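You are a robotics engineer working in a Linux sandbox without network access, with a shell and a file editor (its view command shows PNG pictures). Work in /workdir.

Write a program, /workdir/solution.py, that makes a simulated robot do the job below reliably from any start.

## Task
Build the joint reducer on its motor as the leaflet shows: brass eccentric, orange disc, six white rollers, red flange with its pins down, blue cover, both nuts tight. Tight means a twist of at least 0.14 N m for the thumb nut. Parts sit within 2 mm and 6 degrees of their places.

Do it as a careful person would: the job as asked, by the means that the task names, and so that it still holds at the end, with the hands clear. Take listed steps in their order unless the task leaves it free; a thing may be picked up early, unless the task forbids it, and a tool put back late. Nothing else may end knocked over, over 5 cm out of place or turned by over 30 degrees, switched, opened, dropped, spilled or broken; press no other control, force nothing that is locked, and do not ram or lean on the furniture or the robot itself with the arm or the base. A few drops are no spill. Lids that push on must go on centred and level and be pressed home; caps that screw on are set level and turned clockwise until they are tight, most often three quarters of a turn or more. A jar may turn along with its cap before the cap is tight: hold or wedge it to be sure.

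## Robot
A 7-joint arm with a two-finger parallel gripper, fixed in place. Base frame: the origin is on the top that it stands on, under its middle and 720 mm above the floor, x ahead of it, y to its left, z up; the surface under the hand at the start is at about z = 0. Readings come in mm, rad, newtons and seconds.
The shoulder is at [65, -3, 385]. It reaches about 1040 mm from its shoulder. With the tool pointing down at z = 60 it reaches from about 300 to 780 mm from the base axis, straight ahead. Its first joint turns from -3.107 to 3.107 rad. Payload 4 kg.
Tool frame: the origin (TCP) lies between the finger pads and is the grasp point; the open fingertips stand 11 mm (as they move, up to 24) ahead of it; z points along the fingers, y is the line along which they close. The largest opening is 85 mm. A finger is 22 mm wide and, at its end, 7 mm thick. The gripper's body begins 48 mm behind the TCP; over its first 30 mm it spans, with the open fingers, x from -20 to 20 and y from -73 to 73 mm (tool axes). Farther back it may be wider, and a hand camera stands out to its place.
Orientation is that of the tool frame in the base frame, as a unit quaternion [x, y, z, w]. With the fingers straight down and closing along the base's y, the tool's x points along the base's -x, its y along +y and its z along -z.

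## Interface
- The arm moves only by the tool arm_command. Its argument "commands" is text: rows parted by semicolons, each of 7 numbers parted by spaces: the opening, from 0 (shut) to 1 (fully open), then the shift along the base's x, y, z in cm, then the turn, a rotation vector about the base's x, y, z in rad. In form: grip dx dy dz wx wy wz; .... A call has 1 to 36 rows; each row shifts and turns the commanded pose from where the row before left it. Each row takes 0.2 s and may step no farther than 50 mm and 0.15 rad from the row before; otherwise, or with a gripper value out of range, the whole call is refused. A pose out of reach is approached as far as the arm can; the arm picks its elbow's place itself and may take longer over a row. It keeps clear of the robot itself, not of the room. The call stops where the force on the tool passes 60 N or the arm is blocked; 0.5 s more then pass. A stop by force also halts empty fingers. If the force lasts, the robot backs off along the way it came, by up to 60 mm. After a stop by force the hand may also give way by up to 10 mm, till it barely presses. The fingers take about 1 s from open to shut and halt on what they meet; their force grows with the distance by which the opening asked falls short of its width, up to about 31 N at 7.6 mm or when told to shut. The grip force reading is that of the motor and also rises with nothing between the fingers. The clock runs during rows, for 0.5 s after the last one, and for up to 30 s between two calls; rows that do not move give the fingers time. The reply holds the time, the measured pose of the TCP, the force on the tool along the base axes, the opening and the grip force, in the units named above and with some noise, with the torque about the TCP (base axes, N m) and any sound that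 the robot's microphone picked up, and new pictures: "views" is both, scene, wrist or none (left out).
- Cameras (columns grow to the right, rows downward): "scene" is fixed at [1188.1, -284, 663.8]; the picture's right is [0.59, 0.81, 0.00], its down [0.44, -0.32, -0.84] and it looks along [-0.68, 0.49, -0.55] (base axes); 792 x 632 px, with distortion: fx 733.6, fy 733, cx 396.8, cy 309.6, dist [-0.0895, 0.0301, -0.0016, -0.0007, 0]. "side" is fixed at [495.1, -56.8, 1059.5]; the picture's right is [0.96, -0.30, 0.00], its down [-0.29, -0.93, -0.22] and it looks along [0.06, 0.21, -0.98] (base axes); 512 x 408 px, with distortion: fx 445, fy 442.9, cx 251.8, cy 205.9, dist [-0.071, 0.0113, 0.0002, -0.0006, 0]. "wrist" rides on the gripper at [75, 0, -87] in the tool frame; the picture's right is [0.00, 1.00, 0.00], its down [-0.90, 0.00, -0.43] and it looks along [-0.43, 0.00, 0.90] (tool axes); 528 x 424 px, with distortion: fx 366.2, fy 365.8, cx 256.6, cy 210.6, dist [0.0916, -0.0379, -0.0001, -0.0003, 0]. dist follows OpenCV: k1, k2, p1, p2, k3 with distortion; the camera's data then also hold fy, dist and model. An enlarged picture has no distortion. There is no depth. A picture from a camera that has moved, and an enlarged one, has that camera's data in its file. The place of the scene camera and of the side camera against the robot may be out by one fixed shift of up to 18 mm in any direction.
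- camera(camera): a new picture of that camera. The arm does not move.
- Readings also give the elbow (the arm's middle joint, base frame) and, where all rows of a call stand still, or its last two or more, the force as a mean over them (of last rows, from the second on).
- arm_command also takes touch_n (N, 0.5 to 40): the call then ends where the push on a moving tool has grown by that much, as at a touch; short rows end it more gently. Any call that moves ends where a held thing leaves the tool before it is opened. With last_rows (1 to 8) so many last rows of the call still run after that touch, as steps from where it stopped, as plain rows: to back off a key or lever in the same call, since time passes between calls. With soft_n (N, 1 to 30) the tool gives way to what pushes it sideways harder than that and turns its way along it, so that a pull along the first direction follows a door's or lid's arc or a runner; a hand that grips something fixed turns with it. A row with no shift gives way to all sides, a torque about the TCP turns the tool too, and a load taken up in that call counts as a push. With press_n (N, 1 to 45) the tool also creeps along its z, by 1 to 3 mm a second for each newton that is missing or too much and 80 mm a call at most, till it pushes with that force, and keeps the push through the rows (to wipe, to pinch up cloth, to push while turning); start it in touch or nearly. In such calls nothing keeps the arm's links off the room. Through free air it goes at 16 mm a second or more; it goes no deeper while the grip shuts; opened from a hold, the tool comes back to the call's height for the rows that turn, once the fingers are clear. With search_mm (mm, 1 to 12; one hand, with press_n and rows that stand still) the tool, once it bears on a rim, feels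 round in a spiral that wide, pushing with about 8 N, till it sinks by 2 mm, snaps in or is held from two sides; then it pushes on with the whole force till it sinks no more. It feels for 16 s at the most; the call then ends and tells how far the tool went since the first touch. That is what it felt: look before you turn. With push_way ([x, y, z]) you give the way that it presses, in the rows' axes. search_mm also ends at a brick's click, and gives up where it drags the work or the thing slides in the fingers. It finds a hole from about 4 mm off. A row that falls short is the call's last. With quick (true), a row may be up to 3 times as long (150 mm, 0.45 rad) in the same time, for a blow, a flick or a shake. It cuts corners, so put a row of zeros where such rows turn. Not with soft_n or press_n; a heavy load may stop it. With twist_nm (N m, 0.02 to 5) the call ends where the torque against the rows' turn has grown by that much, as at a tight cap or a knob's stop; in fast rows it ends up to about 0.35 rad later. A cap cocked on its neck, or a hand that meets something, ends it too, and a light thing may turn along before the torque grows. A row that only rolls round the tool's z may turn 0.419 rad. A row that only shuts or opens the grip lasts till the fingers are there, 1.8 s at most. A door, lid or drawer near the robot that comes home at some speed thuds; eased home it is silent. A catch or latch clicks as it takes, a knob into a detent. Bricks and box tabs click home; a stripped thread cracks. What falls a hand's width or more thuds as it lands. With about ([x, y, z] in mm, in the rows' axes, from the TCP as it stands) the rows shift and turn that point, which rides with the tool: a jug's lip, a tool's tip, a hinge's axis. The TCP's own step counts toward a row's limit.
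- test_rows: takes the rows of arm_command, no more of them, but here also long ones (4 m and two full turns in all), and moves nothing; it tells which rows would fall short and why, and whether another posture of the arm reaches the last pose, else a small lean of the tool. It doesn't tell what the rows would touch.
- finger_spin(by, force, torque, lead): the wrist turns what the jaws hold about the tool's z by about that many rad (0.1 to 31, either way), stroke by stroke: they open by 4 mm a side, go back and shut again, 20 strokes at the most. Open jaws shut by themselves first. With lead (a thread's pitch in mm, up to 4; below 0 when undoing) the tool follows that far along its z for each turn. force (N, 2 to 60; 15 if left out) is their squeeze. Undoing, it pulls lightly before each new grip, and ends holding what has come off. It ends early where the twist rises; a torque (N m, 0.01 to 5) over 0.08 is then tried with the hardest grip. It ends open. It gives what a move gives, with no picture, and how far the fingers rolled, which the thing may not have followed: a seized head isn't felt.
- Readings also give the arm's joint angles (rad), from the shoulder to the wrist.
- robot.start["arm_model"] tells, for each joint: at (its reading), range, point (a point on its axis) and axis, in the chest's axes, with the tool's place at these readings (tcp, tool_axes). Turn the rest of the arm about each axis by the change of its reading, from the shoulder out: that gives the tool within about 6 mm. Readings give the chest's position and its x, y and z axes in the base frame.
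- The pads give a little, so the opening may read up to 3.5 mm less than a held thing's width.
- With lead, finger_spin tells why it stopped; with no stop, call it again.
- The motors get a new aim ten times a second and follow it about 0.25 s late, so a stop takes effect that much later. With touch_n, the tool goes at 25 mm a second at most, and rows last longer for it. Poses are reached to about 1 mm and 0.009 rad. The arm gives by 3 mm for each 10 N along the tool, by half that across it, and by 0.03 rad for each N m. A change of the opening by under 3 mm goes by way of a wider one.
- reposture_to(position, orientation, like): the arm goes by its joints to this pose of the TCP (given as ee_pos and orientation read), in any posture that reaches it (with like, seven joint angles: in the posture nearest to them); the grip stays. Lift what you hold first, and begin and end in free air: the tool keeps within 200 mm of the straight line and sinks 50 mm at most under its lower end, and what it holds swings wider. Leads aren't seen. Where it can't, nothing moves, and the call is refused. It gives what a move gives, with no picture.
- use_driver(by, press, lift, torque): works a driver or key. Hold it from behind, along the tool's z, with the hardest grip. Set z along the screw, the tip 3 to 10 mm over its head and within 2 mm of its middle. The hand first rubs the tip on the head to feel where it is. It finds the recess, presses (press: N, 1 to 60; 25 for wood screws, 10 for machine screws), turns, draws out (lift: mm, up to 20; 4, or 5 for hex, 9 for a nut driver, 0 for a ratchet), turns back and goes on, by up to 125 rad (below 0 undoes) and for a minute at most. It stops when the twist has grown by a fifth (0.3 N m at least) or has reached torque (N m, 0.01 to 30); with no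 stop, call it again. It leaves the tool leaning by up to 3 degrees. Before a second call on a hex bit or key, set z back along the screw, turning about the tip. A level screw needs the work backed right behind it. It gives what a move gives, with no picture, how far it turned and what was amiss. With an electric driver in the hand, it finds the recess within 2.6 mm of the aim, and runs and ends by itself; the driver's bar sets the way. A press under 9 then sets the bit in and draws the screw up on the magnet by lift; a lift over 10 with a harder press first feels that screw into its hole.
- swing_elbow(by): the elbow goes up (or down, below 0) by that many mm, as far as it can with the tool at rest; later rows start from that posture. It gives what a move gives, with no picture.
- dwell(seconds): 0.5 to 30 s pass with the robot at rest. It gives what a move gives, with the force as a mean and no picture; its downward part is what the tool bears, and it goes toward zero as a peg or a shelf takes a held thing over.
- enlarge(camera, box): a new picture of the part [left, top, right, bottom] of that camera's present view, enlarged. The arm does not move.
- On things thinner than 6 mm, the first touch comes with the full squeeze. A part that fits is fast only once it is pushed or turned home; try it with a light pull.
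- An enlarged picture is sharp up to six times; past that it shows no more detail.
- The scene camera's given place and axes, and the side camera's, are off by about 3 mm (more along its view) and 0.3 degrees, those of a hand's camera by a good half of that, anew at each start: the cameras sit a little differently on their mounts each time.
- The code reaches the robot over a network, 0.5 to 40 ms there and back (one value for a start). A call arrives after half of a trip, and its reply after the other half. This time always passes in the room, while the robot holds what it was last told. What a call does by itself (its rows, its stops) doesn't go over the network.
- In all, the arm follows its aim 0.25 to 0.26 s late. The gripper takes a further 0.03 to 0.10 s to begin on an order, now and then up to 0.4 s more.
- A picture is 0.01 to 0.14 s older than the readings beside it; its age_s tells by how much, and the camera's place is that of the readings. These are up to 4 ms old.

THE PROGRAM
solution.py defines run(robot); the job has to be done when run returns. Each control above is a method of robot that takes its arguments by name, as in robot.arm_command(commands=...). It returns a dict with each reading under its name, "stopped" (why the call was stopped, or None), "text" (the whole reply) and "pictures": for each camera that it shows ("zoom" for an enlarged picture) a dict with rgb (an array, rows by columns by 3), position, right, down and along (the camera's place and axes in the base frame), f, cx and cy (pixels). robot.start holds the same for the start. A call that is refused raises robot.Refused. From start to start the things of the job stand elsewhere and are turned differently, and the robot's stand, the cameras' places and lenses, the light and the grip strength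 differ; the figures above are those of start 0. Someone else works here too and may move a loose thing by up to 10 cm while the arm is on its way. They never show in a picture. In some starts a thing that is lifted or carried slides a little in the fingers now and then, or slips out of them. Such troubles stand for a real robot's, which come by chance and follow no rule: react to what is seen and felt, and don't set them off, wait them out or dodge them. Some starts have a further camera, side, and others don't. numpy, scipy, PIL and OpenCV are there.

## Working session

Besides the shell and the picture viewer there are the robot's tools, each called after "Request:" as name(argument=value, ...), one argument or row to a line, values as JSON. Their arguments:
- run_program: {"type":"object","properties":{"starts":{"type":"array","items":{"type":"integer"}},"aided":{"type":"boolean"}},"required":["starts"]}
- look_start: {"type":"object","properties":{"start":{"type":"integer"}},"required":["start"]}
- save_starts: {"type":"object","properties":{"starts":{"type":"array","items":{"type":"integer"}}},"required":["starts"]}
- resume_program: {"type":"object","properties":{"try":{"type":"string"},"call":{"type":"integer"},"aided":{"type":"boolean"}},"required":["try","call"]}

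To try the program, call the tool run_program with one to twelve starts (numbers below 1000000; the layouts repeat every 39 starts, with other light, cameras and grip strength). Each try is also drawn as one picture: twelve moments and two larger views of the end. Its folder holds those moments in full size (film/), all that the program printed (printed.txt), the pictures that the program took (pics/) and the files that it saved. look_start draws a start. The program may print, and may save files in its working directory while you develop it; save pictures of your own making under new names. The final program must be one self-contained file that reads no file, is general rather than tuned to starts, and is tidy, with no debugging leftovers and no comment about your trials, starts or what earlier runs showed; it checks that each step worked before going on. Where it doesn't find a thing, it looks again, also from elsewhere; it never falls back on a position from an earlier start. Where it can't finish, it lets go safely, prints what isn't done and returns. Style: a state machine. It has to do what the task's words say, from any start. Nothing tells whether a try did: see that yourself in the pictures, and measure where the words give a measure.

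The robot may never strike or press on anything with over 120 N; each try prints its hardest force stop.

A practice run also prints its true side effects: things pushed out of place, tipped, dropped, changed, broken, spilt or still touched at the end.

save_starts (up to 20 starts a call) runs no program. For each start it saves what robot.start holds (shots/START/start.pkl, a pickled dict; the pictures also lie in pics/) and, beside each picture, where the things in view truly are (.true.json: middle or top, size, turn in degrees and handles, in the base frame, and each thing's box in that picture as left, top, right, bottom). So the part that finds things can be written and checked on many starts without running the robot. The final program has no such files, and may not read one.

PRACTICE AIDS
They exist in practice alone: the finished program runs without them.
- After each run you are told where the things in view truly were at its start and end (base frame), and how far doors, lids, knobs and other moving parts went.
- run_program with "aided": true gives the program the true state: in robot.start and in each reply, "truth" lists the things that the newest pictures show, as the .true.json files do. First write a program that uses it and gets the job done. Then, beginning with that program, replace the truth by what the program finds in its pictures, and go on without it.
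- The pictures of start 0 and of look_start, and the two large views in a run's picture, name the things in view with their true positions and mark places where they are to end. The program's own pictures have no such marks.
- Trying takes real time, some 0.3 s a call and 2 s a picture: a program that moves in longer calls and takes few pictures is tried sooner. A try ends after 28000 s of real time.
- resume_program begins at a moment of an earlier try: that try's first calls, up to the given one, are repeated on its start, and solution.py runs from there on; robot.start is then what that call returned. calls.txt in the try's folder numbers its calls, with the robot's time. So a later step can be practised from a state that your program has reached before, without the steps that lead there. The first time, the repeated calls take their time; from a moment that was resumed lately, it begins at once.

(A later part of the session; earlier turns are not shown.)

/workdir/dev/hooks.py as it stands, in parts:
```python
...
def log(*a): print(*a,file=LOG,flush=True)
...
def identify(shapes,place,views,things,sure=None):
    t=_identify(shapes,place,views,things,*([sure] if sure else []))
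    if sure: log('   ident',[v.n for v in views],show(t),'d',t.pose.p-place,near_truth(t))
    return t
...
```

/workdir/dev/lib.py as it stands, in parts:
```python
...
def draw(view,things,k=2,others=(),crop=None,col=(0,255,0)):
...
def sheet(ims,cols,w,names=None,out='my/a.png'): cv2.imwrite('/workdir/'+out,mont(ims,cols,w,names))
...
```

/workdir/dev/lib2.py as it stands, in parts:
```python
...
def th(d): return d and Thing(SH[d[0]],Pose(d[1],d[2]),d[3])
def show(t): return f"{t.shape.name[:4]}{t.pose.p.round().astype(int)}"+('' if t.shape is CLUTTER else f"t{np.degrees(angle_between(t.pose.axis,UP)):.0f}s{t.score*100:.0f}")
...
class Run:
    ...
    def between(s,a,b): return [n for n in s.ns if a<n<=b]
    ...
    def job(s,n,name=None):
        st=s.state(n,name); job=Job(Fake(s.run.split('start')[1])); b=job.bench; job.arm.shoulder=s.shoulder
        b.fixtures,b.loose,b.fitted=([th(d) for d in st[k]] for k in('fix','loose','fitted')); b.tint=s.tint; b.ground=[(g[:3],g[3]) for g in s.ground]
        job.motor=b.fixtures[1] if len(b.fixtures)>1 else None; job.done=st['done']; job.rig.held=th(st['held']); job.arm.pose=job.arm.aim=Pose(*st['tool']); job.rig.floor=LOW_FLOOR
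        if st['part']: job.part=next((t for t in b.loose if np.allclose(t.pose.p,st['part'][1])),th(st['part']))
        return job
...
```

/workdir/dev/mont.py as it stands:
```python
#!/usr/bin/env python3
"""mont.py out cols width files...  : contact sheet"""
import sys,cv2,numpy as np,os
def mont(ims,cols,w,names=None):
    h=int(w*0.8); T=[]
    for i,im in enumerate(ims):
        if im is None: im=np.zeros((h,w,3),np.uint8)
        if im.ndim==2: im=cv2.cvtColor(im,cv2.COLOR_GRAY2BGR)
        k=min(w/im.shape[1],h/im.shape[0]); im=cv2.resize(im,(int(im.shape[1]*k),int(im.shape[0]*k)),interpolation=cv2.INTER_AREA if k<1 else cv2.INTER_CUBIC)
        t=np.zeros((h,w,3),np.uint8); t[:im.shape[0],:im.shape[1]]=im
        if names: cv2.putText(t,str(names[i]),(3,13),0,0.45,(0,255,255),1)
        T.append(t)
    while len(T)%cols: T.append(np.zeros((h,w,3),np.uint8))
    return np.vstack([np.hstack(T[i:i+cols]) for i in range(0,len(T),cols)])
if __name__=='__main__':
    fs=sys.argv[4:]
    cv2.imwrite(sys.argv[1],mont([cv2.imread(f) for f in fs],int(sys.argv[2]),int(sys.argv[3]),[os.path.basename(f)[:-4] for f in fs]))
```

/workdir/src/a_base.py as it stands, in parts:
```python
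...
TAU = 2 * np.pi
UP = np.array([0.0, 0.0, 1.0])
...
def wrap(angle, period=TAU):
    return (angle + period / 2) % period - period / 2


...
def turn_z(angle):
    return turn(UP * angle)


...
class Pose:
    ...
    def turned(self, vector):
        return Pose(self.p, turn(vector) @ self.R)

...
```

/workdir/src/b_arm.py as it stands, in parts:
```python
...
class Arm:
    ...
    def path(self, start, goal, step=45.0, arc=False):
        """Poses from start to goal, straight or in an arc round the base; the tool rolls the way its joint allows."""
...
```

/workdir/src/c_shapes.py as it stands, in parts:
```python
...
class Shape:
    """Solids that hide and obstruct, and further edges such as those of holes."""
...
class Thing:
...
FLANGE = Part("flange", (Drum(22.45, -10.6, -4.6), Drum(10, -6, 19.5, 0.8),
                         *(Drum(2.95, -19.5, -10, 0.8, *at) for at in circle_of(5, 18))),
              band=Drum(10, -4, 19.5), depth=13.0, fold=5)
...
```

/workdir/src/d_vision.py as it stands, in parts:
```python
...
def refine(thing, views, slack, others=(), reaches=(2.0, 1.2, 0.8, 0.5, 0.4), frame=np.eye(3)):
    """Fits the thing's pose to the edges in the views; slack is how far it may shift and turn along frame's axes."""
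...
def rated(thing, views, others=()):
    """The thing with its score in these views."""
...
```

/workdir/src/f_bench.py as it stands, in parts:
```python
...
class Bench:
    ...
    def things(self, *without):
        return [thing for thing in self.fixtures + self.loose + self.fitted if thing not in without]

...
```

```bash
cd /workdir; head -c 29000 src/h_job.py
```

```text
# ---------------------------------------------------------------- the job

@dataclass(frozen=True)
class Step:
    """A part's place over the motor's plate, the top of what it goes over, and how far it is then screwed down."""
    shape: Part
    place: tuple
    entry: float
    thread: float = 0.0


STEPS = (Step(ECCENTRIC, (-THROW, 0, 6), SHAFT_HEIGHT), Step(DISC, (-THROW, 0, 5), 12.0),
         *(Step(ROLLER, (*at, 10), PIN_HEIGHT if k % 3 else STUD_HEIGHT) for k, at in enumerate(circle_of(6, PIN_CIRCLE))),
         Step(FLANGE, (0, 0, 23), SHAFT_HEIGHT), Step(COVER, (0, 0, 29), 42.5),
         *(Step(NUT, (side * PIN_CIRCLE, 0, 39), STUD_HEIGHT, 6.0) for side in (1, -1)))
NUT_TORQUE, NUT_PITCH = 0.2, 1.0
MOST_SETBACKS, MOST_GRASPS = 18, 18
SURVEYS = ((260, 440, 0.0), (230, 350, 0.5), (400, 440, 0.5))


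class Job:
    """The states. Each is a method that does its work, checks it and returns the next state, or raises Trouble."""

    def __init__(self, robot):
        self.rig = Rig(robot)
        self.arm, self.bench, self.planner = self.rig.arm, self.rig.bench, Planner(self.rig)
        self.motor = self.sighting = self.part = self.stance = self.origin = self.retreat = self.lost = None
        self.for_seat = self.tight = self.dropped = False
        self.done = self.setbacks = self.grasps = self.surveys = self.misfits = 0

    @property
    def step(self):
        return STEPS[self.done]

    @property
    def seat(self):
        return self.motor.pose @ Pose(np.array(self.step.place) + PLATE_TOP * UP)

    # Finding things

    def start(self):
        self.rig.untwist()
        return self.find_motor

    def find_motor(self):
        """Looks down on the bench from above its near part, at one bearing after another."""
        rig = self.rig
        rig.floor = HIGH_FLOOR
        for bearing in (0.0, 0.5, -0.5, 1.0, -1.0, 1.5, -1.5):
            if rig.stand_off(at_height(self.arm.shoulder + 480 * flat(bearing), 0), 450, heading=bearing):
                for guess in motor_guesses(rig.look(), 2):
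                    view = rig.look_at(guess + 50 * UP, 85)
                    self.sighting = view, fit_motor(view, guess)
                    if self.sighting[1].score > 0.5:
                        return self.measure_motor
        raise Trouble("the motor is nowhere to be seen")

    def measure_motor(self):
        """Looks at the motor from three sides, which also tells how the camera really sits on the hand."""
        rig, (view, motor) = self.rig, self.sighting
        sightings, close_ups = [(view, motor.pose)], []
        shaft = at_height(motor.pose.p, PLATE_TOP + SHAFT_HEIGHT)
        rig.floor = 120.0
        for side in (0.0, 1.75, -1.75):
            if rig.stand_off(shaft, 185, -CAMERA_SLANT, self.arm.bearing(shaft) + side):
                view = rig.look_at(shaft - 15 * UP, 62)
                seen = refine(slide(motor, view, 10, 1.0), [view], (5, 5, 4, 0.01, 0.01, 0.05), reaches=(3, 2, 1.2, 0.8, 0.5, 0.4, 0.3))
                if seen.score > 0.45:
                    sightings.append((view, seen.pose))
                    close_ups.append(rig.look_at(shaft, 0))
        if len(close_ups) < 2:
            raise Trouble("the motor could not be measured")
        pose, rig.mount_error = calibrate(sightings)
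        for view in close_ups:
            view.camera = view.stated @ rig.mount_error
        flats = [sum(refine(Thing(SHAFT_END, pose.turned(UP * half)), [view], (0.2, 0.2, 0, 0, 0, 0), reaches=(0.4, 0.3)).score
                     for view in close_ups) for half in (0, np.pi)]
        self.motor = Thing(MOTOR, pose.turned(UP * np.pi * np.argmax(flats)))
        self.bench.fixtures.append(self.motor)
        return self.survey

    def survey(self):
        """Looks over the whole bench, each time from other places."""
        rig, bench, middle, views = self.rig, self.bench, self.motor.pose.p, []
        radius, distance, offset = SURVEYS[self.surveys % len(SURVEYS)]
        self.surveys += 1
        rig.floor = LOW_FLOOR if bench.ground else HIGH_FLOOR
        for place in [middle, *(middle + radius * flat(self.arm.bearing(middle) + offset + k * TAU / 6) for k in range(6))]:
            if rig.stand_off(place, distance, heading=self.arm.bearing(place), without=bench.things()):
                views += rig.tiles()
        if not views:
            raise Trouble("the bench could not be looked over")
        bench.fixtures += find_fixtures(views, self.motor, bench.fixtures)
        bench.loose = [thing for thing in bench.loose if thing.shape is not CLUTTER]
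        bench.tint = bench_tint(views) if bench.tint is None else bench.tint
        bench.take_stock(views)
        bench.ground += bare_ground(views, bench.fixtures, [thing for thing in bench.loose if thing.shape is not CLUTTER], bench.tint)
        rig.floor = LOW_FLOOR
        return self.choose

    def search(self):
        """Looks round the place where a part was lost."""
        place, self.lost = at_height(self.lost, 0), None
        if self.rig.stand_off(place, 330, without=self.bench.things()):
            self.bench.take_stock(self.rig.tiles())
        return self.choose

    def choose(self):
        if self.done == len(STEPS):
            return self.park
        parts = [thing for thing in self.bench.loose if thing.shape is self.step.shape]
        if not parts:
            self.setbacks += 3
            return self.survey if self.setbacks <= MOST_SETBACKS else self.give_up
        self.part = max(parts, key=lambda part: min(part.score, 0.62) - 0.3 * part.refusals - apart(part.pose.p, self.seat.p) / 1e4)
        return self.inspect

    def inspect(self):
        """Measures the part from close by, from the side and from above, and takes stock of its neighbours."""
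        rig, bench, part, views = self.rig, self.bench, self.part, []
        place = part.pose.p
        for slant, spread in ((-0.9, 0.2), (0.0, 0.9)):
            if rig.stand_off(place, 170 + part.shape.size, slant, spread=spread, without=[part]):
                views.insert(0, rig.look_at(place, part.shape.size + 24))
        if not views:
            part.refusals += 1
            raise Trouble("the camera cannot get a view of the part")
        seen = identify(PALE if part.shape in PALE else (part.shape,), place, views, bench.things(part), 0.55)
        bench.loose.remove(part)
        if not is_upright(part.pose):
            seen = likeliest([seen, refine(part, views, (2, 2, 1.5, 0.15, 0.15, 0.15), bench.things())], 1)[0]
        if seen.score < 0.45:
            self.lost = place
            if seen.score > 0.33:
                bench.loose.append(Thing(CLUTTER, Pose(at_height(place, 0))))
            raise Trouble(f"there is no {part.shape.name} where one was seen")
        self.part = replace(seen, refusals=part.refusals)
        bench.loose.append(self.part)
        bench.take_stock([rig.look()], self.part)
        return self.plan if seen.shape is part.shape else self.choose

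    # Handling a part

    def plan(self):
        """Takes the part straight to its seat if it can, else to a better place first, else moves its neighbour."""
        part, planner = self.part, self.planner
        self.stance = planner.straight_grasp(part, self.seat) if part.shape is self.step.shape else None
        self.for_seat = self.stance is not None
        self.stance = self.stance or planner.regrasp(part)
        if self.stance:
            return self.pick
        part.refusals += 1
        self.setbacks += 1
        near = [thing for thing in self.bench.loose if thing.shape is not CLUTTER and thing.refusals < part.refusals
                and apart(thing.pose.p, part.pose.p) < thing.shape.size + 70]
        if not near or self.setbacks > MOST_SETBACKS:
            raise Trouble(f"the fingers cannot get at the {part.shape.name}")
        self.part = min(near, key=lambda thing: apart(thing.pose.p, part.pose.p) - thing.shape.size)
        return self.inspect

    def pick(self):
        rig, arm, part, stance = self.rig, self.arm, self.part, self.stance
        self.grasps += 1
        if self.grasps > MOST_GRASPS:
            return self.give_up
        self.planner.failed.append(stance.pose)
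        arm.grip(stance.opening)
        rig.travel(stance.hover)
        view = rig.look_at(part.pose.p, part.shape.size + 20)
        seen = refine(part, [view], (1, 1, 0, 0, 0, 0), self.bench.things(part))
        if seen.shown > 3 * part.shape.size and (seen.score < 0.33 or apart(seen.pose.p, part.pose.p) > 2.5):
            raise Trouble(f"the {part.shape.name} has moved")
        self.retreat = stance.hover
        rig.approach(stance.pose)
        if abs(arm.grip(0) - stance.width) > 3.5:
            arm.grip(stance.opening)
            raise Trouble(f"the fingers did not get the {part.shape.name}")
        self.planner.failed.pop()
        held = arm.pose.inverse() @ part.pose
        rig.held, arm.load_width = Thing(part.shape, held.shifted((0, 0 if part.shape.lobed else -held.p[1], 0))), arm.width
        self.bench.loose.remove(part)
        if self.for_seat and self.step.thread and apart(part.pose.p, self.seat.p) < 2:
            return self.screw
        self.origin = stance
        rig.feel_held(carried=False)
        self.back_out()
        return self.carry if self.for_seat else self.set_down

    def back_out(self):
        if self.retreat is not None:
            self.arm.move(self.retreat, 15.0)
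            self.retreat = None

    def set_down(self):
        rig, arm = self.rig, self.arm
        stance = self.planner.setting_down(rig.held, arm.width) or self.origin
        place = stance.pose @ rig.held.pose
        rig.travel(stance.hover)
        rig.feel_held()
        goal = stance.pose.shifted(UP * (place.p[2] - (stance.pose @ rig.held.pose.p)[2]))
        self.retreat = stance.hover
        rig.approach(goal.shifted(3 * UP))
        arm.correct(goal.shifted(-3 * UP), 2.0, touch_n=3)
        self.part = Thing(rig.held.shape, arm.pose @ rig.held.pose)
        self.bench.loose.append(self.part)
        self.planner.used_spots.append(self.part.pose.p)
        rig.release(stance.opening)
        self.back_out()
        return self.inspect if self.part.shape is self.step.shape else self.choose

    def carry(self):
        """Brings the part over its seat, and again if it has shifted in the fingers on the way."""
        rig = self.rig
        for _ in range(3):
            stance, before = self.planner.seating(rig.held, self.seat), rig.held.pose
            if not stance:
                break
            rig.travel(stance.hover)
            rig.feel_held()
            self.stance = replace(stance, pose=stance.pose @ before @ rig.held.pose.inverse())
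            if np.linalg.norm(before.p - rig.held.pose.p) < 1.5 and angle_between(before.axis, rig.held.pose.axis) < 0.03:
                return self.insert
        return self.set_down

    def insert(self):
        """Lowers the part onto its seat, or onto its thread; where it catches, the hand feels for the hole."""
        rig, arm, step = self.rig, self.arm, self.step
        goal = self.stance.pose.shifted(UP * step.thread)
        self.retreat = self.stance.hover
        rig.approach(self.stance.pose.shifted(UP * (step.entry + 2 - step.place[2] - step.shape.surface[:, 2].min())))
        arm.correct(goal.shifted(-2 * UP), 2.0 if step.thread else 4.0, touch_n=4 if step.thread else 8)
        for _ in range(2):
            if arm.pose.p[2] > goal.p[2] + 2:
                arm.send([STILL] * 3, press_n=12, search_mm=3, push_way=[0, 0, -1])
                arm.aim, arm.lags = arm.pose, []
        if arm.pose.p[2] > goal.p[2] + 2:
            self.misfits += 1
            raise Trouble(f"the {step.shape.name} does not go home")
        if step.thread:
            return self.screw
        rig.release(self.stance.opening)
        return self.verify

    def screw(self):
        """Turns the nut down until the twist rises to the tightening torque."""
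        self.rig.held = None
        stops = (self.arm.spin(by=30, torque=NUT_TORQUE, lead=NUT_PITCH) for _ in range(6))
        self.tight = "rose to the torque" in next(filter(None, stops), "")
        return self.verify

    def verify(self):
        """Looks whether the part is on its seat, stuck above it, or gone."""
        rig, bench, step, seat = self.rig, self.bench, self.step, self.seat
        if self.retreat is not None:
            self.retreat = Pose(at_height(self.arm.pose.p, self.retreat.p[2]), self.arm.pose.R)
        self.back_out()
        views, things = [rig.look_at(seat.p, step.shape.size + 24)], bench.things()
        slack = (0.7, 0.7, 1.0, 0, 0, 0.1 * (step.shape.fold < 24))
        seated, *raised = (refine(Thing(step.shape, seat.shifted(UP * up)), views, slack, things) for up in (0, *range(5, 32, 3)))
        seen = best([seated] + [replace(thing, score=thing.score - 0.08) for thing in raised])
        if seen.score > 0.4 and seen.pose.p[2] < seat.p[2] + 3.5 and (self.tight or not step.thread):
            bench.fitted.append(Thing(step.shape, seat))
            self.done += 1
            self.setbacks = self.grasps = self.misfits = 0
            self.tight = False
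            self.planner = Planner(rig)
            return self.choose
        if seen.score > 0.4:
            bench.loose.append(seen)
        else:
            self.lost = seat.p
        raise Trouble(f"the {step.shape.name} is not on its seat")

    # Troubles and endings

    def after(self, trouble):
        """The state that follows a trouble."""
        self.setbacks += 1
        self.dropped = isinstance(trouble, Dropped)
        if self.dropped:
            self.lost, self.rig.held, self.arm.load_width = self.arm.pose @ self.rig.held.pose.p, None, 0.0
        beyond = self.setbacks - MOST_SETBACKS
        return self.recover if beyond <= 0 else self.give_up if beyond <= 5 else None

    def recover(self):
        if self.dropped and apart(self.lost, self.seat.p) < 5:
            self.lost = None
            return self.verify
        self.back_out()
        if self.motor is None:
            return self.find_motor
        if self.rig.held:
            return self.carry if self.for_seat and self.misfits % 2 else self.set_down
        return self.choose if self.lost is None else self.search

    def give_up(self):
        self.setbacks = max(self.setbacks, MOST_SETBACKS + 1)
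        self.back_out()
        if self.rig.held:
            self.set_down()
        return self.park

    def park(self):
        self.rig.travel(self.rig.neutral(Pose(at_height(self.arm.pose.p, 350))))
        return None


def run(robot):
    job = Job(robot)
    state = job.start
    while state:
        try:
            state = state()
        except (Trouble, robot.Refused) as trouble:
            state = job.after(trouble)
    if job.done < len(STEPS):
        print("Not done:", ", ".join(step.shape.name for step in STEPS[job.done:]))
    else:
        print("The reducer is built.")
```

```bash
cd /workdir; tail -c +29001 src/h_job.py; cat dev/hooks.py dev/lib2.py dev/x_fl.py dev/t_fl.py dev/ed.py
```

```text
import json,functools,pickle,time,traceback
LOG=open('log.txt','w')
def log(*a): print(*a,file=LOG,flush=True)
np.set_printoptions(precision=1,suppress=True,linewidth=220)
VIEWS=[]; TRACE=[]; STATES=[]; G={}
NAMES={'brass eccentric':ECCENTRIC,'lobed disc':DISC,'ring roller':ROLLER,'output flange':FLANGE,'reducer cover':COVER,'thumb nut':NUT}
class Spy:
    def __init__(s,r): s.r=r; s.start=r.start; s.Refused=r.Refused; s.n=0; s.last=r.start; s.truth=r.start.get('truth') or []; s.clock=0
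    def __getattr__(s,k):
        f=getattr(s.r,k)
        def g(**kw):
            rep=f(**kw); s.n+=1; s.last=rep; s.clock=rep.get('clock',s.clock)
            if k in('camera','enlarge'): s.truth=rep.get('truth') or []
            t=rep['text']
            if 'joint angles' in rep and k not in('camera','enlarge'): TRACE.append((s.n,rep['ee_pos'],rep['orientation'],rep['joint angles'],rep['gripper_width'],kw.get('commands'),time.time()))
            if k=='finger_spin' or rep.get('stopped') or 'sound' in t or 'heard' in t:
                log('     ',s.n,k,{a:b for a,b in kw.items() if a not in('commands','position','orientation','like')},'p',np.array(rep.get('ee_pos',0)),'w',rep.get('gripper_width'),'|',t[t.rfind(']]')+2:].replace('\n',' ')[:170])
            return rep
        return g
def near_truth(thing):
    T=[t for t in G['robot'].truth if NAMES.get(t['name']) is thing.shape]
    if not T: return ''
    t=min(T,key=lambda t:np.linalg.norm(thing.pose.p-t['centre']))
    return f"err{thing.pose.p-t['centre']} truetilt {t['tilt']}"
def show(t): return f"{t.shape.name[:4]}{t.pose.p.round().astype(int)}"+('' if t.shape is CLUTTER else f"t{np.degrees(angle_between(t.pose.axis,UP)):.0f}s{t.score*100:.0f}")
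def dump(t): return t and (t.shape.name,t.pose.p,t.pose.R,t.score)
_view=Rig.view
def view(self,picture):
    v=_view(self,picture); v.n=self.robot.n
    VIEWS.append(dict(n=v.n,pic={k:x for k,x in picture.items() if k!='rgb'},tool=(v.blinds[0].pose.p,v.blinds[0].pose.R),width=self.arm.width,mount=(self.mount_error.p,self.mount_error.R),truth=self.robot.truth))
    return v
Rig.view=view
_untwist=Rig.untwist
def untwist(self):
    log('   UNTWIST',self.arm.pose.p,self.arm.joints); _untwist(self)
Rig.untwist=untwist
_feel=Rig.feel_held
def feel(self,**kw):
    b=self.held.pose; v=_feel(self,**kw); h=self.held
    log('   held',self.robot.n,h.pose.p,'d',h.pose.p-b.p,np.degrees(turn_of(h.pose.R@b.R.T)),f's{h.score:.2f} w{self.arm.width}',near_truth(Thing(h.shape,v.blinds[0].pose@h.pose))); return v
Rig.feel_held=feel
_stock=Bench.take_stock
def stock(self,views,*a):
    b=list(self.loose); _stock(self,views,*a)
    new=[show(t) for t in self.loose if t not in b]; gone=[show(t) for t in b if t not in self.loose]
    if new or gone: log('   stock +',' '.join(new),' -',' '.join(gone))
Bench.take_stock=stock
_identify=identify
def identify(shapes,place,views,things,sure=None):
    t=_identify(shapes,place,views,things,*([sure] if sure else []))
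    if sure: log('   ident',[v.n for v in views],show(t),'d',t.pose.p-place,near_truth(t))
    return t
_best=best
def best(things):
    things=list(things); t=_best(things)
    if G.get('state')=='verify': log('   verify',(G['job'].seat.inverse()@t.pose).p,f'yaw{np.degrees((G["job"].seat.inverse()@t.pose).yaw):.1f} s{t.score:.2f}',[round(x.score*100) for x in things],near_truth(t))
    return t
def wrap_state(name):
    f=getattr(Job,name)
    def g(self):
        G['job']=self; G['state']=name; r=G['robot']; t0=time.process_time(); n0=r.n
        STATES.append(dict(n=r.n,state=name,done=self.done,fix=[dump(t) for t in self.bench.fixtures],loose=[dump(t) for t in self.bench.loose],fitted=[dump(t) for t in self.bench.fitted],part=dump(self.part),held=dump(self.rig.held),tool=(self.arm.pose.p,self.arm.pose.R)))
        note=''
        try:
            nxt=f(self)
            if name=='plan' and self.stance:
                l=np.degrees(np.linalg.norm(lean_and_heading(self.stance.pose)[0])); note=f'seat={self.for_seat} lean{l:.0f} m{self.stance.merit:.2f} w{self.stance.width:.0f} o{self.stance.opening:.0f} h{(self.stance.pose.inverse()@self.part.pose).p}'
            if name=='survey': note=' '.join(show(t) for t in self.bench.fixtures[1:])+f' ground{len(self.bench.ground)}'
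            if name=='choose' and self.done<12 and self.part: note=show(self.part)
            if name=='insert': note=f'{self.arm.pose.p-self.stance.pose.p}'
            return nxt
        except Exception as e:
            note=f'!!! {type(e).__name__}: {e}'
            if isinstance(e,(Trouble,r.Refused)): G.setdefault('troubles',[]).append(f'{self.done}:{name}:{str(e)[-22:]}')
            raise
        finally:
            log(f'{n0}-{r.n} [{self.done}] {name} {time.process_time()-t0:.0f}s',note)
            if name in('survey','verify','park','recover'): pickle.dump((VIEWS,STATES,np.array([[*p,d] for p,d in self.bench.ground]),self.bench.tint,self.arm.shoulder),open('views.pkl','wb'))
    g.__name__=name; setattr(Job,name,g)
for _n in 'start find_motor measure_motor survey search choose inspect plan pick set_down carry insert screw verify recover give_up park'.split(): wrap_state(_n)
_run=run
def run(robot):
    G['robot']=robot=Spy(robot)
    try: _run(robot)
    except Exception: log(traceback.format_exc()); print('CRASH',traceback.format_exc()[-300:])
    j=G['job']; pickle.dump((VIEWS,STATES,np.array([[*p,d] for p,d in j.bench.ground]),j.bench.tint,j.arm.shoulder),open('views.pkl','wb'))
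    pickle.dump(TRACE,open('trace.pkl','wb'))
    print(f'calls {robot.n} cpu {time.process_time():.0f}',' '.join(G.get('troubles',[]))[:400])
from lib import *
SH={s.name:s for s in (MOTOR,PEDESTAL,LEAFLET,PEG_BOARD,DISC_HOLDER,CLUTTER,ECCENTRIC,DISC,ROLLER,FLANGE,COVER,NUT)}
NAMES={'brass eccentric':ECCENTRIC,'lobed disc':DISC,'ring roller':ROLLER,'output flange':FLANGE,'reducer cover':COVER,'thumb nut':NUT}
def th(d): return d and Thing(SH[d[0]],Pose(d[1],d[2]),d[3])
def show(t): return f"{t.shape.name[:4]}{t.pose.p.round().astype(int)}"+('' if t.shape is CLUTTER else f"t{np.degrees(angle_between(t.pose.axis,UP)):.0f}s{t.score*100:.0f}")
class Fake:
    Refused=KeyError
    def __init__(s,n): s.start=pickle.load(open(f'/workdir/shots/{int(n)%39}/start.pkl','rb'))
class Run:
    def __init__(s,run):
        s.run=run; s.recs,s.states,s.ground,s.tint,s.shoulder=pickle.load(open(f'/workdir/runs/{run}/views.pkl','rb'))
        fs=[f for f in glob.glob(f'/workdir/runs/{run}/pics/*.png') if not os.path.basename(f).startswith('000') and 'scene' not in f and 'side' not in f]
        s.fs=sorted(fs,key=lambda f:int(os.path.basename(f).split('_')[0])); s.ns=[r['n'] for r in s.recs]
    def rec(s,n): return s.recs[s.ns.index(n)]
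    def img(s,n): return cv2.imread(s.fs[s.ns.index(n)])
    def __getitem__(s,n):
        r=s.rec(n); v=View({**r['pic'],'rgb':s.img(n)[:,:,::-1]},Pose(*r['mount']),[Thing(hand_shape(round(r['width'])),Pose(*r['tool']))]); v.n=n; v.truth=r['truth']; return v
    def between(s,a,b): return [n for n in s.ns if a<n<=b]
    def state(s,n,name=None): return [x for x in s.states if x['n']<=n and name in(None,x['state'])][-1]
    def job(s,n,name=None):
        st=s.state(n,name); job=Job(Fake(s.run.split('start')[1])); b=job.bench; job.arm.shoulder=s.shoulder
        b.fixtures,b.loose,b.fitted=([th(d) for d in st[k]] for k in('fix','loose','fitted')); b.tint=s.tint; b.ground=[(g[:3],g[3]) for g in s.ground]
        job.motor=b.fixtures[1] if len(b.fixtures)>1 else None; job.done=st['done']; job.rig.held=th(st['held']); job.arm.pose=job.arm.aim=Pose(*st['tool']); job.rig.floor=LOW_FLOOR
        if st['part']: job.part=next((t for t in b.loose if np.allclose(t.pose.p,st['part'][1])),th(st['part']))
        return job
def pics(run,ns,cols=4,w=380):
    R=run if isinstance(run,Run) else Run(run); sheet([R.img(n) for n in ns],cols,w,[str(n) for n in ns])
def choose(self):
    rig=self.rig; part=max((t for t in self.bench.loose if t.shape is FLANGE),key=lambda t:t.score); place=part.pose.p; out=[]
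    for slant,spread,h in ((0,.9,None),(-.9,.2,None),(-1.15,.2,None),(-1.15,.2,1.2),(-1.15,.2,-1.2),(-1.3,.1,None)):
        if rig.stand_off(at_height(place,8) if slant else place,190,slant,heading=h and self.arm.bearing(place)+h,spread=spread,without=[part]):
            a=rig.look_at(place,54); b=rig.look_at(at_height(place,6),26); out.append((slant,h,a.n,b.n))
    log('FL',out)
    return None
Job.choose=choose
from lib2 import *
PINS=Shape('pins',FLANGE.solids[::-1],outlined=5)
for run in sorted(os.path.basename(f) for f in glob.glob('/workdir/runs/01[68]_*')):
    if not os.path.exists(f'/workdir/runs/{run}/views.pkl'): continue
    R=Run(run)
    for a,b in zip(R.states,R.states[1:]):
        if a['state']=='inspect' and a['part'][0]=='flange' and b['state']=='plan':
            ns=R.between(a['n'],b['n'])[:-1]; vs=[R[n] for n in ns]; part=th(b['part']); job=R.job(b['n'],'plan'); others=job.bench.things(job.part)
            tr=[t for v in vs for t in v.truth if t['name']=='output flange'][0]; true=np.radians(tr['yaw']+36)
            yaws=np.radians(np.arange(-36,36,2)); 
            p=refine(part,vs[:1],(1,1,0,0,0,0),others).pose.p
            ts=[rated(Thing(PINS,Pose(p,turn_z(true+y))),vs[:1],others) for y in yaws]; sc=np.array([t.score for t in ts])
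            sm=ndimage.gaussian_filter1d(sc,1.0,mode='wrap'); k=np.argmax(sm); f=refine(ts[k],vs[:1],(.2,.2,.2,0,0,.1),others,reaches=(.8,.5,.4))
            rival=sm[abs(wrap(yaws-yaws[k],TAU/5))>.2].max()
            print(run[4:],'best',np.degrees(yaws[k]).round(),'ref',np.degrees(wrap(f.pose.yaw-true,TAU/5)).round(1),f'{sm[k]:.2f} {rival:.2f} {f.score:.2f} shown{f.shown:.0f}',np.round(sc*100).astype(int)[::2].tolist())
def sub(path,a,b):
    path='/workdir/'+path if '/' in path else __import__('glob').glob(f'/workdir/src/{path}_*.py')[0]
    s=open(path).read(); assert s.count(a)==1,(path,a,s.count(a)); open(path,'w').write(s.replace(a,b))
def between(path,a,b,new):
    path='/workdir/'+path if '/' in path else __import__('glob').glob(f'/workdir/src/{path}_*.py')[0]
    s=open(path).read(); i=s.index(a); j=s.index(b,i) if b else len(s); open(path,'w').write(s[:i]+new+s[j:])
```

```bash
cd /workdir; grep -H "^FL" runs/019_*/log.txt; cat dev/lib.py | head -60; cat dev/digest.py
```

```text
runs/019_start16/log.txt:FL [(0, None, 59, 60), (-0.9, None, 62, 63), (-1.15, None, 65, 66), (-1.15, 1.2, 68, 69), (-1.15, -1.2, 71, 72)]
runs/019_start18/log.txt:FL [(0, None, 43, 44)]
runs/019_start201/log.txt:FL [(0, None, 44, 45), (-0.9, None, 47, 48), (-1.15, None, 50, 51), (-1.15, 1.2, 53, 54), (-1.15, -1.2, 56, 57)]
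runs/019_start205/log.txt:FL [(0, None, 48, 49), (-0.9, None, 51, 52), (-1.15, None, 54, 55), (-1.15, 1.2, 57, 58), (-1.15, -1.2, 61, 62)]
runs/019_start215/log.txt:FL [(0, None, 43, 44), (-0.9, None, 46, 47), (-1.15, None, 49, 50), (-1.15, 1.2, 52, 53), (-1.15, -1.2, 55, 56)]
runs/019_start217/log.txt:FL [(0, None, 44, 45), (-0.9, None, 47, 48), (-1.15, None, 50, 51), (-1.15, 1.2, 53, 54), (-1.15, -1.2, 56, 57)]
runs/019_start219/log.txt:FL [(0, None, 52, 53), (-0.9, None, 55, 56), (-1.15, None, 58, 59), (-1.15, 1.2, 61, 62), (-1.15, -1.2, 64, 65)]
runs/019_start32/log.txt:FL [(0, None, 48, 49), (-0.9, None, 51, 52), (-1.15, None, 54, 55), (-1.15, 1.2, 57, 58), (-1.15, -1.2, 60, 61)]
import sys,json,glob,os,pickle,time
sys.path.insert(0,'/workdir/dev')
exec(''.join(open(f).read() for f in sorted(glob.glob('/workdir/src/*.py'))),globals())
from mont import mont
np.set_printoptions(precision=2,suppress=True,linewidth=200)
def pic(path):
    path=path[:-4] if path.endswith('.png') else path[:-5] if path.endswith('.json') else path
    d=json.load(open(path+'.json')); d['rgb']=cv2.imread(path+'.png')[:,:,::-1].copy(); return d
def draw(view,things,k=2,others=(),crop=None,col=(0,255,0)):
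    im=cv2.resize(view.rgb[:,:,::-1],None,fx=k,fy=k,interpolation=cv2.INTER_CUBIC); allp=[]
    for t in things:
        _,px,n,w=view.outline(t,others); allp+=list(px)
        for p in px: cv2.circle(im,tuple(int(x) for x in np.round(((p+.5)*k-.5)*16)),12,col,-1,cv2.LINE_AA,4)
    if crop and allp:
        allp=np.array(allp)*k; c=(allp.min(0)+allp.max(0))/2; h=(allp.max(0)-allp.min(0)).max()/2*crop
        im=im[int(max(0,c[1]-h)):int(c[1]+h),int(max(0,c[0]-h*1.25)):int(c[0]+h*1.25)]
    return im
if os.path.exists('/workdir/my/a.png'): os.remove('/workdir/my/a.png')
def sheet(ims,cols,w,names=None,out='my/a.png'): cv2.imwrite('/workdir/'+out,mont(ims,cols,w,names))
def run_views(run):
    """views of a run by call number"""
    fs=sorted(f for f in glob.glob(f'/workdir/runs/{run}/pics/*.png') if not os.path.basename(f).startswith('000'))
    fs.sort(key=lambda f:int(os.path.basename(f).split('_')[0]))
    recs=pickle.load(open(f'/workdir/runs/{run}/views.pkl','rb'))
    class L(dict):
        def __missing__(s,n):
            k=[r['n'] for r in recs].index(n); r=recs[k]; f=[fs[k]]
            v=View({**r['pic'],'rgb':cv2.imread(f[0])[:,:,::-1]},Pose(*r['mount']),[Thing(hand_shape(round(r['width'])),Pose(*r['tool']))]); v.n=n; v.tool=Pose(*r['tool']); v.width=r['width']; s[n]=v; return v
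    d=L(); d.off=[]; d.recs=recs; d.ns=[r['n'] for r in recs]; return d
RUNS=sorted(os.path.basename(f) for f in glob.glob('/workdir/runs/01[01]_*'))
def survey(run):
    s=pickle.load(open(f'/workdir/runs/{run}/survey.pkl','rb')); V=run_views(run); return s,V,Thing(MOTOR,Pose(*s['motor']))
import sys,re,glob,numpy as np
for d in sorted(sum((glob.glob(f'/workdir/runs/{a}*') for a in sys.argv[1:]),[])):
    L=open(d+'/log.txt').read().split('\n'); print('##',d[14:])
    S={'ident':[],'held':[],'verify':[]}; spins=[]; ins=[]
    for i,l in enumerate(L):
        w=l.split()
        if not w: continue
        if w[0]=='ident': S['ident'].append(re.search(r'([a-z])[a-z]+\[.*?\]t\d+s(-?\d+)',l).expand(r'\1\2'))
        elif w[0]=='held':
            m=re.search(r'd \[(.*?)\] \[(.*?)\] s(-?[\d.]+)',l); dd=np.array(m[1].split(),float); rr=np.array(m[2].split(),float); S['held'].append(float(m[3]))
            if np.abs(dd).max()>1.6 or np.abs(rr).max()>2.5 or float(m[3])<0.42: print('  ',l.strip()[:130],'<',[x for x in L[i:i+9] if re.match(r'\d+-',x)][0][:24])
        elif w[0]=='verify': S['verify'].append(re.search(r's(-?[\d.]+) \[',l)[1][2:])
        elif 'finger_spin' in l: spins.append(re.search(r'rolled: ([-\d.]+)',l)[1][:4]+('!' if 'twist' in l else '?'+l.split('stopped')[1][:60]+'? ' if 'stopped' in l else ''))
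        elif 'search_mm' in l: ins.append(w[0]+':'+l.split('|')[1].strip()[18:34])
        elif '!!!' in l or 'UNTWIST' in l or 'Traceback' in l or ('arm_command' in l and 'as much as was asked' not in l and 'left the tool' not in l): print('  ',l.strip()[:170])
        elif w[0]=='stock' and i>4: print('  ',l.strip()[:150])
    print('   ident',' '.join(S['ident']),'| held min %.2f'%min(S['held'],default=0),'| ver',' '.join(S['verify']),'| spin',' '.join(spins),'| srch',' '.join(ins))
```

```bash
cd /workdir/dev; export OMP_NUM_THREADS=1 OPENBLAS_NUM_THREADS=1; cat > t_fl2.py <<'E'
from lib2 import *
import ast
PINS=Shape('pins',FLANGE.solids[::-1],outlined=5)
ims=[];names=[]
for run in sorted(os.path.basename(f) for f in glob.glob('/workdir/runs/019_*')):
    R=Run(run); FL=ast.literal_eval([l for l in open(f'/workdir/runs/{run}/log.txt') if l.startswith('FL')][0][3:].strip())
    if len(FL)<2 or run.endswith('32'): continue
    st=R.states[-1]; job=R.job(st['n']); part=max((t for t in job.bench.loose if t.shape is FLANGE),key=lambda t:t.score); others=job.bench.things(part)
    top=R[FL[0][2]]; tr=[t for t in top.truth if t['name']=='output flange'][0]; true=np.radians(tr['yaw']+36)
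    part=identify((FLANGE,),part.pose.p,[top,R[FL[1][2]]],others,.55)
    print(run,show(part),part.pose.p-tr['centre'])
    for sl,h,a,b in FL[1:]:
      for n in (a,b):
        v=R[n]; yaws=np.radians(np.arange(-36,36,2))
        p=refine(part,[R[a]],(1,1,1,0,0,0),others).pose.p
        ts=[rated(Thing(PINS,Pose(p,turn_z(true+y))),[v],others) for y in yaws]; sc=np.array([t.score for t in ts])
        sm=ndimage.gaussian_filter1d(sc,0.7,mode='wrap'); k=np.argmax(sm); f=refine(ts[k],[v],(.3,.3,.3,0,0,.1),others,reaches=(.8,.5,.4))
        rival=sm[abs(wrap(yaws-yaws[k],TAU/5))>.2].max()
        print('  ',sl,h,n,'best',np.degrees(yaws[k]).round(),'ref',np.degrees(wrap(f.pose.yaw-true,TAU/5)).round(1),f'{sm[k]:.2f} {rival:.2f} {f.score:.2f} shown{f.shown:.0f}',np.round(sc*100).astype(int)[::2].tolist())
        if n==b and sl<-1: ims.append(draw(v,[f],1,others)); names.append(f'{run[9:]} {n}')
sheet(ims,6,300,names)
E
python3 t_fl2.py
```

```text
Traceback (most recent call last):
  File "/workdir/dev/t_fl2.py", line 8, in <module>
    st=R.states[-1]; job=R.job(st['n']); part=max((t for t in job.bench.loose if t.shape is FLANGE),key=lambda t:t.score); others=job.bench.things(part)
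                                              ~~~^^^^^^^^^^^^^^^^^^^^^^^^^^^^^^^^^^^^^^^^^^^^^^^^^^^^^^^^^^^^^^^^^^^^^^^^
ValueError: max() iterable argument is empty
```

View /workdir/my/a.png

```text
The path /workdir/my/a.png does not exist. Please provide a valid path.
```

```bash
cd /workdir/dev; export OMP_NUM_THREADS=1 OPENBLAS_NUM_THREADS=1; python3 - <<'E'
s=open('t_fl2.py').read()
s=s.replace("part=max((t for t in job.bench.loose if t.shape is FLANGE),key=lambda t:t.score); others=job.bench.things(part)","others=job.bench.things()")
s=s.replace("identify((FLANGE,),part.pose.p,","identify((FLANGE,),np.array(tr['centre']),")
open('t_fl2.py','w').write(s)
E
python3 t_fl2.py
```

```text
019_start16 flan[ 404 -660   20]t0s70 [ 0.42 -0.46  0.15]
   -0.9 None 62 best 0.0 ref 1.2 0.28 0.13 0.31 shown41 [1, -3, 0, 5, 3, 12, 6, 15, 13, 29, 19, 13, 9, 11, 11, 8, 12, 3]
   -0.9 None 63 best 0.0 ref 0.3 0.28 0.09 0.40 shown41 [1, 1, 1, 2, 0, 6, 3, 11, 14, 31, 15, 8, 0, 1, 2, 4, 2, 3]
   -1.15 None 65 best 0.0 ref -0.5 0.33 0.23 0.32 shown68 [4, 2, 2, 9, 14, 22, 21, 18, 20, 36, 17, 9, 8, 11, 18, 5, 10, 6]
   -1.15 None 66 best 2.0 ref 1.6 0.34 0.12 0.40 shown67 [4, 2, 4, 2, 4, 12, 12, 13, 32, 26, 25, 14, 7, 4, 11, 3, 9, 5]
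   -1.15 1.2 68 best 0.0 ref -0.1 0.34 0.26 0.36 shown68 [4, 4, 4, 13, 20, 24, 21, 19, 22, 37, 17, 8, 9, 10, 18, 4, 12, 7]
   -1.15 1.2 69 best 2.0 ref 1.1 0.30 0.12 0.39 shown67 [0, -1, 0, 3, 2, 11, 8, 13, 29, 27, 21, 7, 6, 6, 7, 0, 3, 4]
   -1.15 -1.2 71 best 0.0 ref -0.8 0.32 0.26 0.29 shown68 [2, 2, 2, 12, 20, 24, 24, 19, 20, 34, 15, 9, 8, 10, 19, 5, 10, 7]
   -1.15 -1.2 72 best 2.0 ref 1.3 0.30 0.11 0.39 shown67 [0, -1, -1, 3, 4, 9, 8, 13, 27, 28, 21, 7, 3, 4, 7, -1, 5, 3]
019_start201 flan[704  84  20]t0s72 [ 0.16 -0.47  0.31]
   -0.9 None 47 best 0.0 ref 0.7 0.24 0.13 0.24 shown47 [4, 2, -3, -3, 4, 13, 12, 16, 13, 26, 15, 20, 12, 13, 2, 0, 11, 3]
   -0.9 None 48 best 0.0 ref 0.7 0.30 0.08 0.42 shown47 [4, 0, 0, -2, 3, 7, 8, 11, 20, 29, 23, 9, -2, 0, 1, 2, 0, 3]
   -1.15 None 50 best 0.0 ref 1.7 0.32 0.15 0.28 shown66 [-2, 0, -2, 4, 7, 13, 15, 16, 19, 35, 12, 8, 8, 3, 15, 8, -5, -4]
   -1.15 None 51 best 2.0 ref 2.0 0.28 0.06 0.35 shown66 [-4, -1, -3, 1, 2, 5, 0, 13, 26, 26, 17, 3, -1, 1, 3, 7, -2, -3]
   -1.15 1.2 53 best -8.0 ref -7.8 0.20 0.18 0.22 shown46 [3, 5, 2, 5, 12, 15, 10, 22, 15, 14, 16, 18, 13, 1, -3, -6, -1, 1]
   -1.15 1.2 54 best 0.0 ref -0.2 0.35 0.05 0.46 shown46 [4, 2, 3, 0, 3, -3, 0, 11, 17, 38, 23, 13, 3, -2, 0, -3, 0, 0]
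   -1.15 -1.2 56 best 0.0 ref 1.7 0.28 0.12 0.24 shown67 [-3, 0, -3, 3, 7, 11, 12, 14, 17, 30, 10, 8, 10, 3, 14, 7, -5, -7]
   -1.15 -1.2 57 best -2.0 ref -0.8 0.30 0.05 0.33 shown67 [-3, -1, -3, 1, 1, 4, 4, 13, 30, 28, 18, 5, -1, 2, 1, 4, -3, -4]
019_start205 flan[764  73  19]t0s68 [ 0.3   0.62 -1.11]
   -0.9 None 51 best 0.0 ref -0.1 0.30 0.22 0.31 shown41 [6, 3, 7, 11, 24, 20, 11, 15, 19, 33, 13, 15, 19, 18, 6, 11, 12, 11]
   -0.9 None 52 best 0.0 ref -0.2 0.31 0.08 0.47 shown41 [4, 6, 6, 3, 8, 3, 3, 16, 24, 33, 21, 6, 5, 10, 7, 4, 5, 4]
   -1.15 None 54 best 0.0 ref -0.0 0.33 0.17 0.36 shown62 [-2, 2, 7, 9, 5, 9, 18, 18, 16, 38, 9, 11, 15, 5, 2, 1, 0, -1]
   -1.15 None 55 best -2.0 ref -2.3 0.28 0.06 0.39 shown62 [-3, -1, -3, -1, -2, 6, 7, 11, 15, 28, 16, 7, 3, 4, -3, 2, 1, 2]
   -1.15 1.2 57 best 0.0 ref 0.1 0.35 0.16 0.37 shown62 [-1, 3, 5, 9, 6, 10, 17, 14, 17, 40, 12, 12, 14, 8, 3, 2, 0, 0]
   -1.15 1.2 58 best -2.0 ref -2.6 0.32 0.06 0.37 shown62 [-1, 0, 1, -3, -1, 2, 5, 13, 17, 31, 13, 9, 5, 3, -3, 4, 1, 2]
   -1.15 -1.2 61 best 0.0 ref 1.2 0.31 0.15 0.32 shown67 [-1, -2, 0, 2, 14, 10, 9, 13, 25, 34, 13, 6, 13, 16, 9, 10, 5, 2]
   -1.15 -1.2 62 best -2.0 ref -1.2 0.41 0.10 0.50 shown67 [4, 2, 0, 7, 14, 1, 5, 9, 35, 34, 21, 9, 3, 5, 2, 3, 1, 4]
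019_start215 flan[474  37  20]t0s70 [ 1.55  0.04 -0.29]
   -0.9 None 46 best 0.0 ref 0.0 0.25 0.12 0.26 shown41 [6, 11, 9, 6, 3, 2, 14, 12, 16, 28, 15, 14, 11, 6, 9, 8, 8, 8]
   -0.9 None 47 best 0.0 ref 0.3 0.34 0.07 0.43 shown41 [8, 5, 0, 1, 5, -2, -3, 3, 25, 33, 20, 9, 4, 3, 3, 3, 7, 6]
   -1.15 None 49 best 0.0 ref -1.1 0.25 0.15 0.24 shown62 [0, 2, 6, 11, 14, 16, 17, 9, 10, 26, 14, 10, 9, 2, 5, -1, 0, 1]
   -1.15 None 50 best 2.0 ref 1.4 0.32 0.09 0.39 shown63 [2, 4, 1, 4, 3, 6, 10, 6, 17, 23, 19, 11, 6, 6, 0, 0, 0, -1]
   -1.15 1.2 52 best 0.0 ref -0.1 0.21 0.17 0.21 shown54 [14, 12, 8, 3, 8, 17, 11, 10, 9, 24, 10, 5, 10, 13, 5, 6, 12, 16]
   -1.15 1.2 53 best 0.0 ref -0.3 0.28 0.08 0.33 shown54 [-1, 0, 0, -1, 3, 5, 2, 11, 20, 31, 24, 9, 1, 4, 3, -1, -2, 0]
   -1.15 -1.2 55 best 0.0 ref -0.7 0.25 0.13 0.21 shown70 [0, 0, 0, 1, 15, 8, 13, 6, 11, 27, 15, 10, 13, 9, 6, 1, 3, 2]
   -1.15 -1.2 56 best 2.0 ref 1.3 0.30 0.08 0.35 shown68 [0, 2, 1, 2, 12, 1, 10, 4, 12, 25, 24, 12, 7, 6, 2, 5, 5, 1]
019_start217 flan[695  48  20]t0s69 [-1.36 -0.82  0.19]
   -0.9 None 47 best 0.0 ref 0.9 0.21 0.19 0.23 shown48 [7, 4, 3, 2, 7, 2, 8, 18, 19, 24, 10, 10, 15, 21, 10, 7, 1, 3]
   -0.9 None 48 best -2.0 ref -2.6 0.33 0.08 0.38 shown46 [-1, 0, 3, 0, 2, 1, 1, 11, 25, 31, 18, 10, 6, 9, 8, 7, 2, 4]
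   -1.15 None 50 best 0.0 ref 0.5 0.34 0.17 0.33 shown69 [-2, -1, -3, 2, 9, 16, 16, 15, 17, 38, 15, 6, 5, 7, 11, 2, 4, 1]
   -1.15 None 51 best 0.0 ref 0.7 0.37 0.07 0.42 shown69 [-3, -2, -4, -1, -1, 4, 8, 20, 32, 41, 17, 5, 4, 6, 2, 0, 3, -1]
   -1.15 1.2 53 best 0.0 ref -1.4 0.27 0.14 0.30 shown61 [3, 2, 3, 2, 8, 7, 9, 10, 16, 32, 7, 2, 8, 15, 4, 5, 7, 3]
   -1.15 1.2 54 best 0.0 ref 0.0 0.41 0.09 0.46 shown61 [1, 1, 3, 1, 5, 4, 3, 8, 33, 45, 22, 8, 8, 8, 4, 4, 5, 2]
   -1.15 -1.2 56 best 0.0 ref -1.4 0.28 0.14 0.31 shown61 [2, 1, 2, 1, 7, 9, 8, 8, 16, 32, 7, 4, 8, 15, 5, 8, 10, 5]
   -1.15 -1.2 57 best -2.0 ref -1.1 0.39 0.09 0.48 shown61 [1, 1, 0, 0, 5, 5, 1, 8, 34, 41, 24, 5, 6, 8, 6, 1, 6, 2]
019_start219 flan[ 656 -161   20]t0s70 [0.56 1.01 0.12]
   -0.9 None 55 best 0.0 ref -0.1 0.27 0.17 0.28 shown45 [13, 7, 10, 8, 5, 3, 14, 19, 20, 30, 8, 11, 7, 13, 8, 10, 14, 18]
   -0.9 None 56 best -16.0 ref -15.1 0.11 0.08 0.19 shown41 [-2, 2, 0, 3, 0, 14, 5, 3, -4, -1, 1, 0, 1, -2, 7, 7, 2, -1]
   -1.15 None 58 best 0.0 ref -0.1 0.34 0.14 0.31 shown68 [9, 5, 1, 2, 12, 11, 13, 16, 18, 37, 15, 10, 10, 9, 6, 3, 1, 8]
   -1.15 None 59 best 0.0 ref 0.4 0.35 0.07 0.41 shown68 [8, 5, -2, 0, 1, 0, 4, 21, 26, 38, 20, 7, 2, -1, 5, 3, 6, 2]
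   -1.15 1.2 61 best 0.0 ref -0.2 0.32 0.14 0.33 shown68 [7, 2, -1, 1, 10, 12, 14, 14, 17, 35, 14, 11, 8, 7, 6, 6, 5, 9]
   -1.15 1.2 62 best 0.0 ref 0.4 0.35 0.06 0.40 shown68 [7, 4, -1, 1, 0, 2, 4, 21, 25, 38, 20, 5, 2, 4, 3, 5, 3, 1]
   -1.15 -1.2 64 best 0.0 ref -1.3 0.33 0.14 0.31 shown70 [8, 3, 2, 2, 10, 11, 14, 14, 17, 37, 14, 11, 7, 8, 7, 4, 3, 8]
   -1.15 -1.2 65 best 0.0 ref 0.4 0.34 0.08 0.39 shown68 [7, 4, 0, 1, 2, 2, 4, 20, 25, 37, 19, 6, 3, 1, 4, 5, 7, 3]
```

```bash
cd /workdir/dev; export OMP_NUM_THREADS=1 OPENBLAS_NUM_THREADS=1; cat > t_fl3.py <<'E'
from lib2 import *
PINS=Shape('pins',FLANGE.solids[::-1],outlined=5)
ims=[];names=[]
for run in sorted(os.path.basename(f) for f in glob.glob('/workdir/runs/018_*')):
    if not os.path.exists(f'/workdir/runs/{run}/views.pkl'): continue
    R=Run(run)
    for a,b in zip(R.states,R.states[1:]):
        if a['state']=='carry' and a['held'] and a['held'][0]=='flange' and b['held']:
            ns=R.between(a['n'],b['n'])
            if not ns: continue
            v=R[ns[-1]]; held=th(b['held']); pose=v.blinds[0].pose@held.pose
            trs=[t for t in v.truth if t['name']=='output flange']
            if not trs: continue
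            true=np.radians(trs[0]['yaw']+36); yaws=np.radians(np.arange(-36,36,2))
            ts=[rated(Thing(PINS,pose.turned(UP*(true+y-pose.yaw))),[v]) for y in yaws]; sc=np.array([t.score for t in ts])
            sm=ndimage.gaussian_filter1d(sc,0.7,mode='wrap'); k=np.argmax(sm); rival=sm[abs(wrap(yaws-yaws[k],TAU/5))>.2].max()
            print(run,ns[-1],'best',np.degrees(yaws[k]).round(),f'{sm[k]:.2f} {rival:.2f} shown{ts[k].shown:.0f}',np.round(sc*100).astype(int)[::2].tolist())
            ims.append(v.rgb[:,:,::-1].copy()); names.append(f'{run[9:]} {ns[-1]}')
sheet(ims[:8],4,480,names[:8])
E
python3 t_fl3.py
```

```text
018_start197 343 best 20.0 0.24 0.22 shown16 [5, 6, 17, 18, 13, 6, 5, 9, 10, 24, 15, 10, 24, 17, 25, 19, 21, 3]
018_start198 351 best 0.0 0.24 0.19 shown15 [6, 8, 6, 6, 10, 18, 21, 23, 20, 25, 14, 24, 8, 12, 1, 8, 3, 1]
018_start204 325 best 0.0 0.29 0.18 shown17 [8, 7, 18, 16, 0, -1, -4, 5, 14, 35, 9, 3, 16, 7, 7, 10, 11, 9]
018_start205 305 best 0.0 0.27 0.16 shown15 [9, 10, 4, 6, 3, 16, 20, 23, 17, 30, 12, 23, 19, 11, 3, 1, 5, 13]
018_start217 367 best 2.0 0.29 0.27 shown17 [11, 9, -1, 14, 17, 23, 26, 23, 19, 25, 26, 7, 10, 1, 1, -2, -1, 1]
018_start220 337 best 0.0 0.30 0.23 shown20 [26, 18, 17, 16, 20, 13, 12, 0, 18, 34, 18, 9, 15, 8, 11, -5, 6, 13]
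018_start220 349 best -2.0 0.22 0.21 shown19 [7, 16, 22, 22, 17, 17, 23, 13, 21, 22, 3, 6, 5, -2, 5, 6, -3, -6]
018_start220 394 best 2.0 0.29 0.19 shown16 [13, 11, 3, -1, 7, 21, 18, 2, 4, 27, 26, 21, 7, 4, 10, 5, 3, 7]
018_start221 336 best 0.0 0.22 0.18 shown17 [12, 11, 12, 11, 1, 7, 2, 7, 13, 27, 12, -5, 5, 12, 14, 19, 2, 1]
018_start231 360 best 14.0 0.26 0.22 shown15 [16, 9, 9, 7, 7, 12, 10, 11, 14, 18, 6, 9, 23, 25, 16, 9, 18, 21]
```

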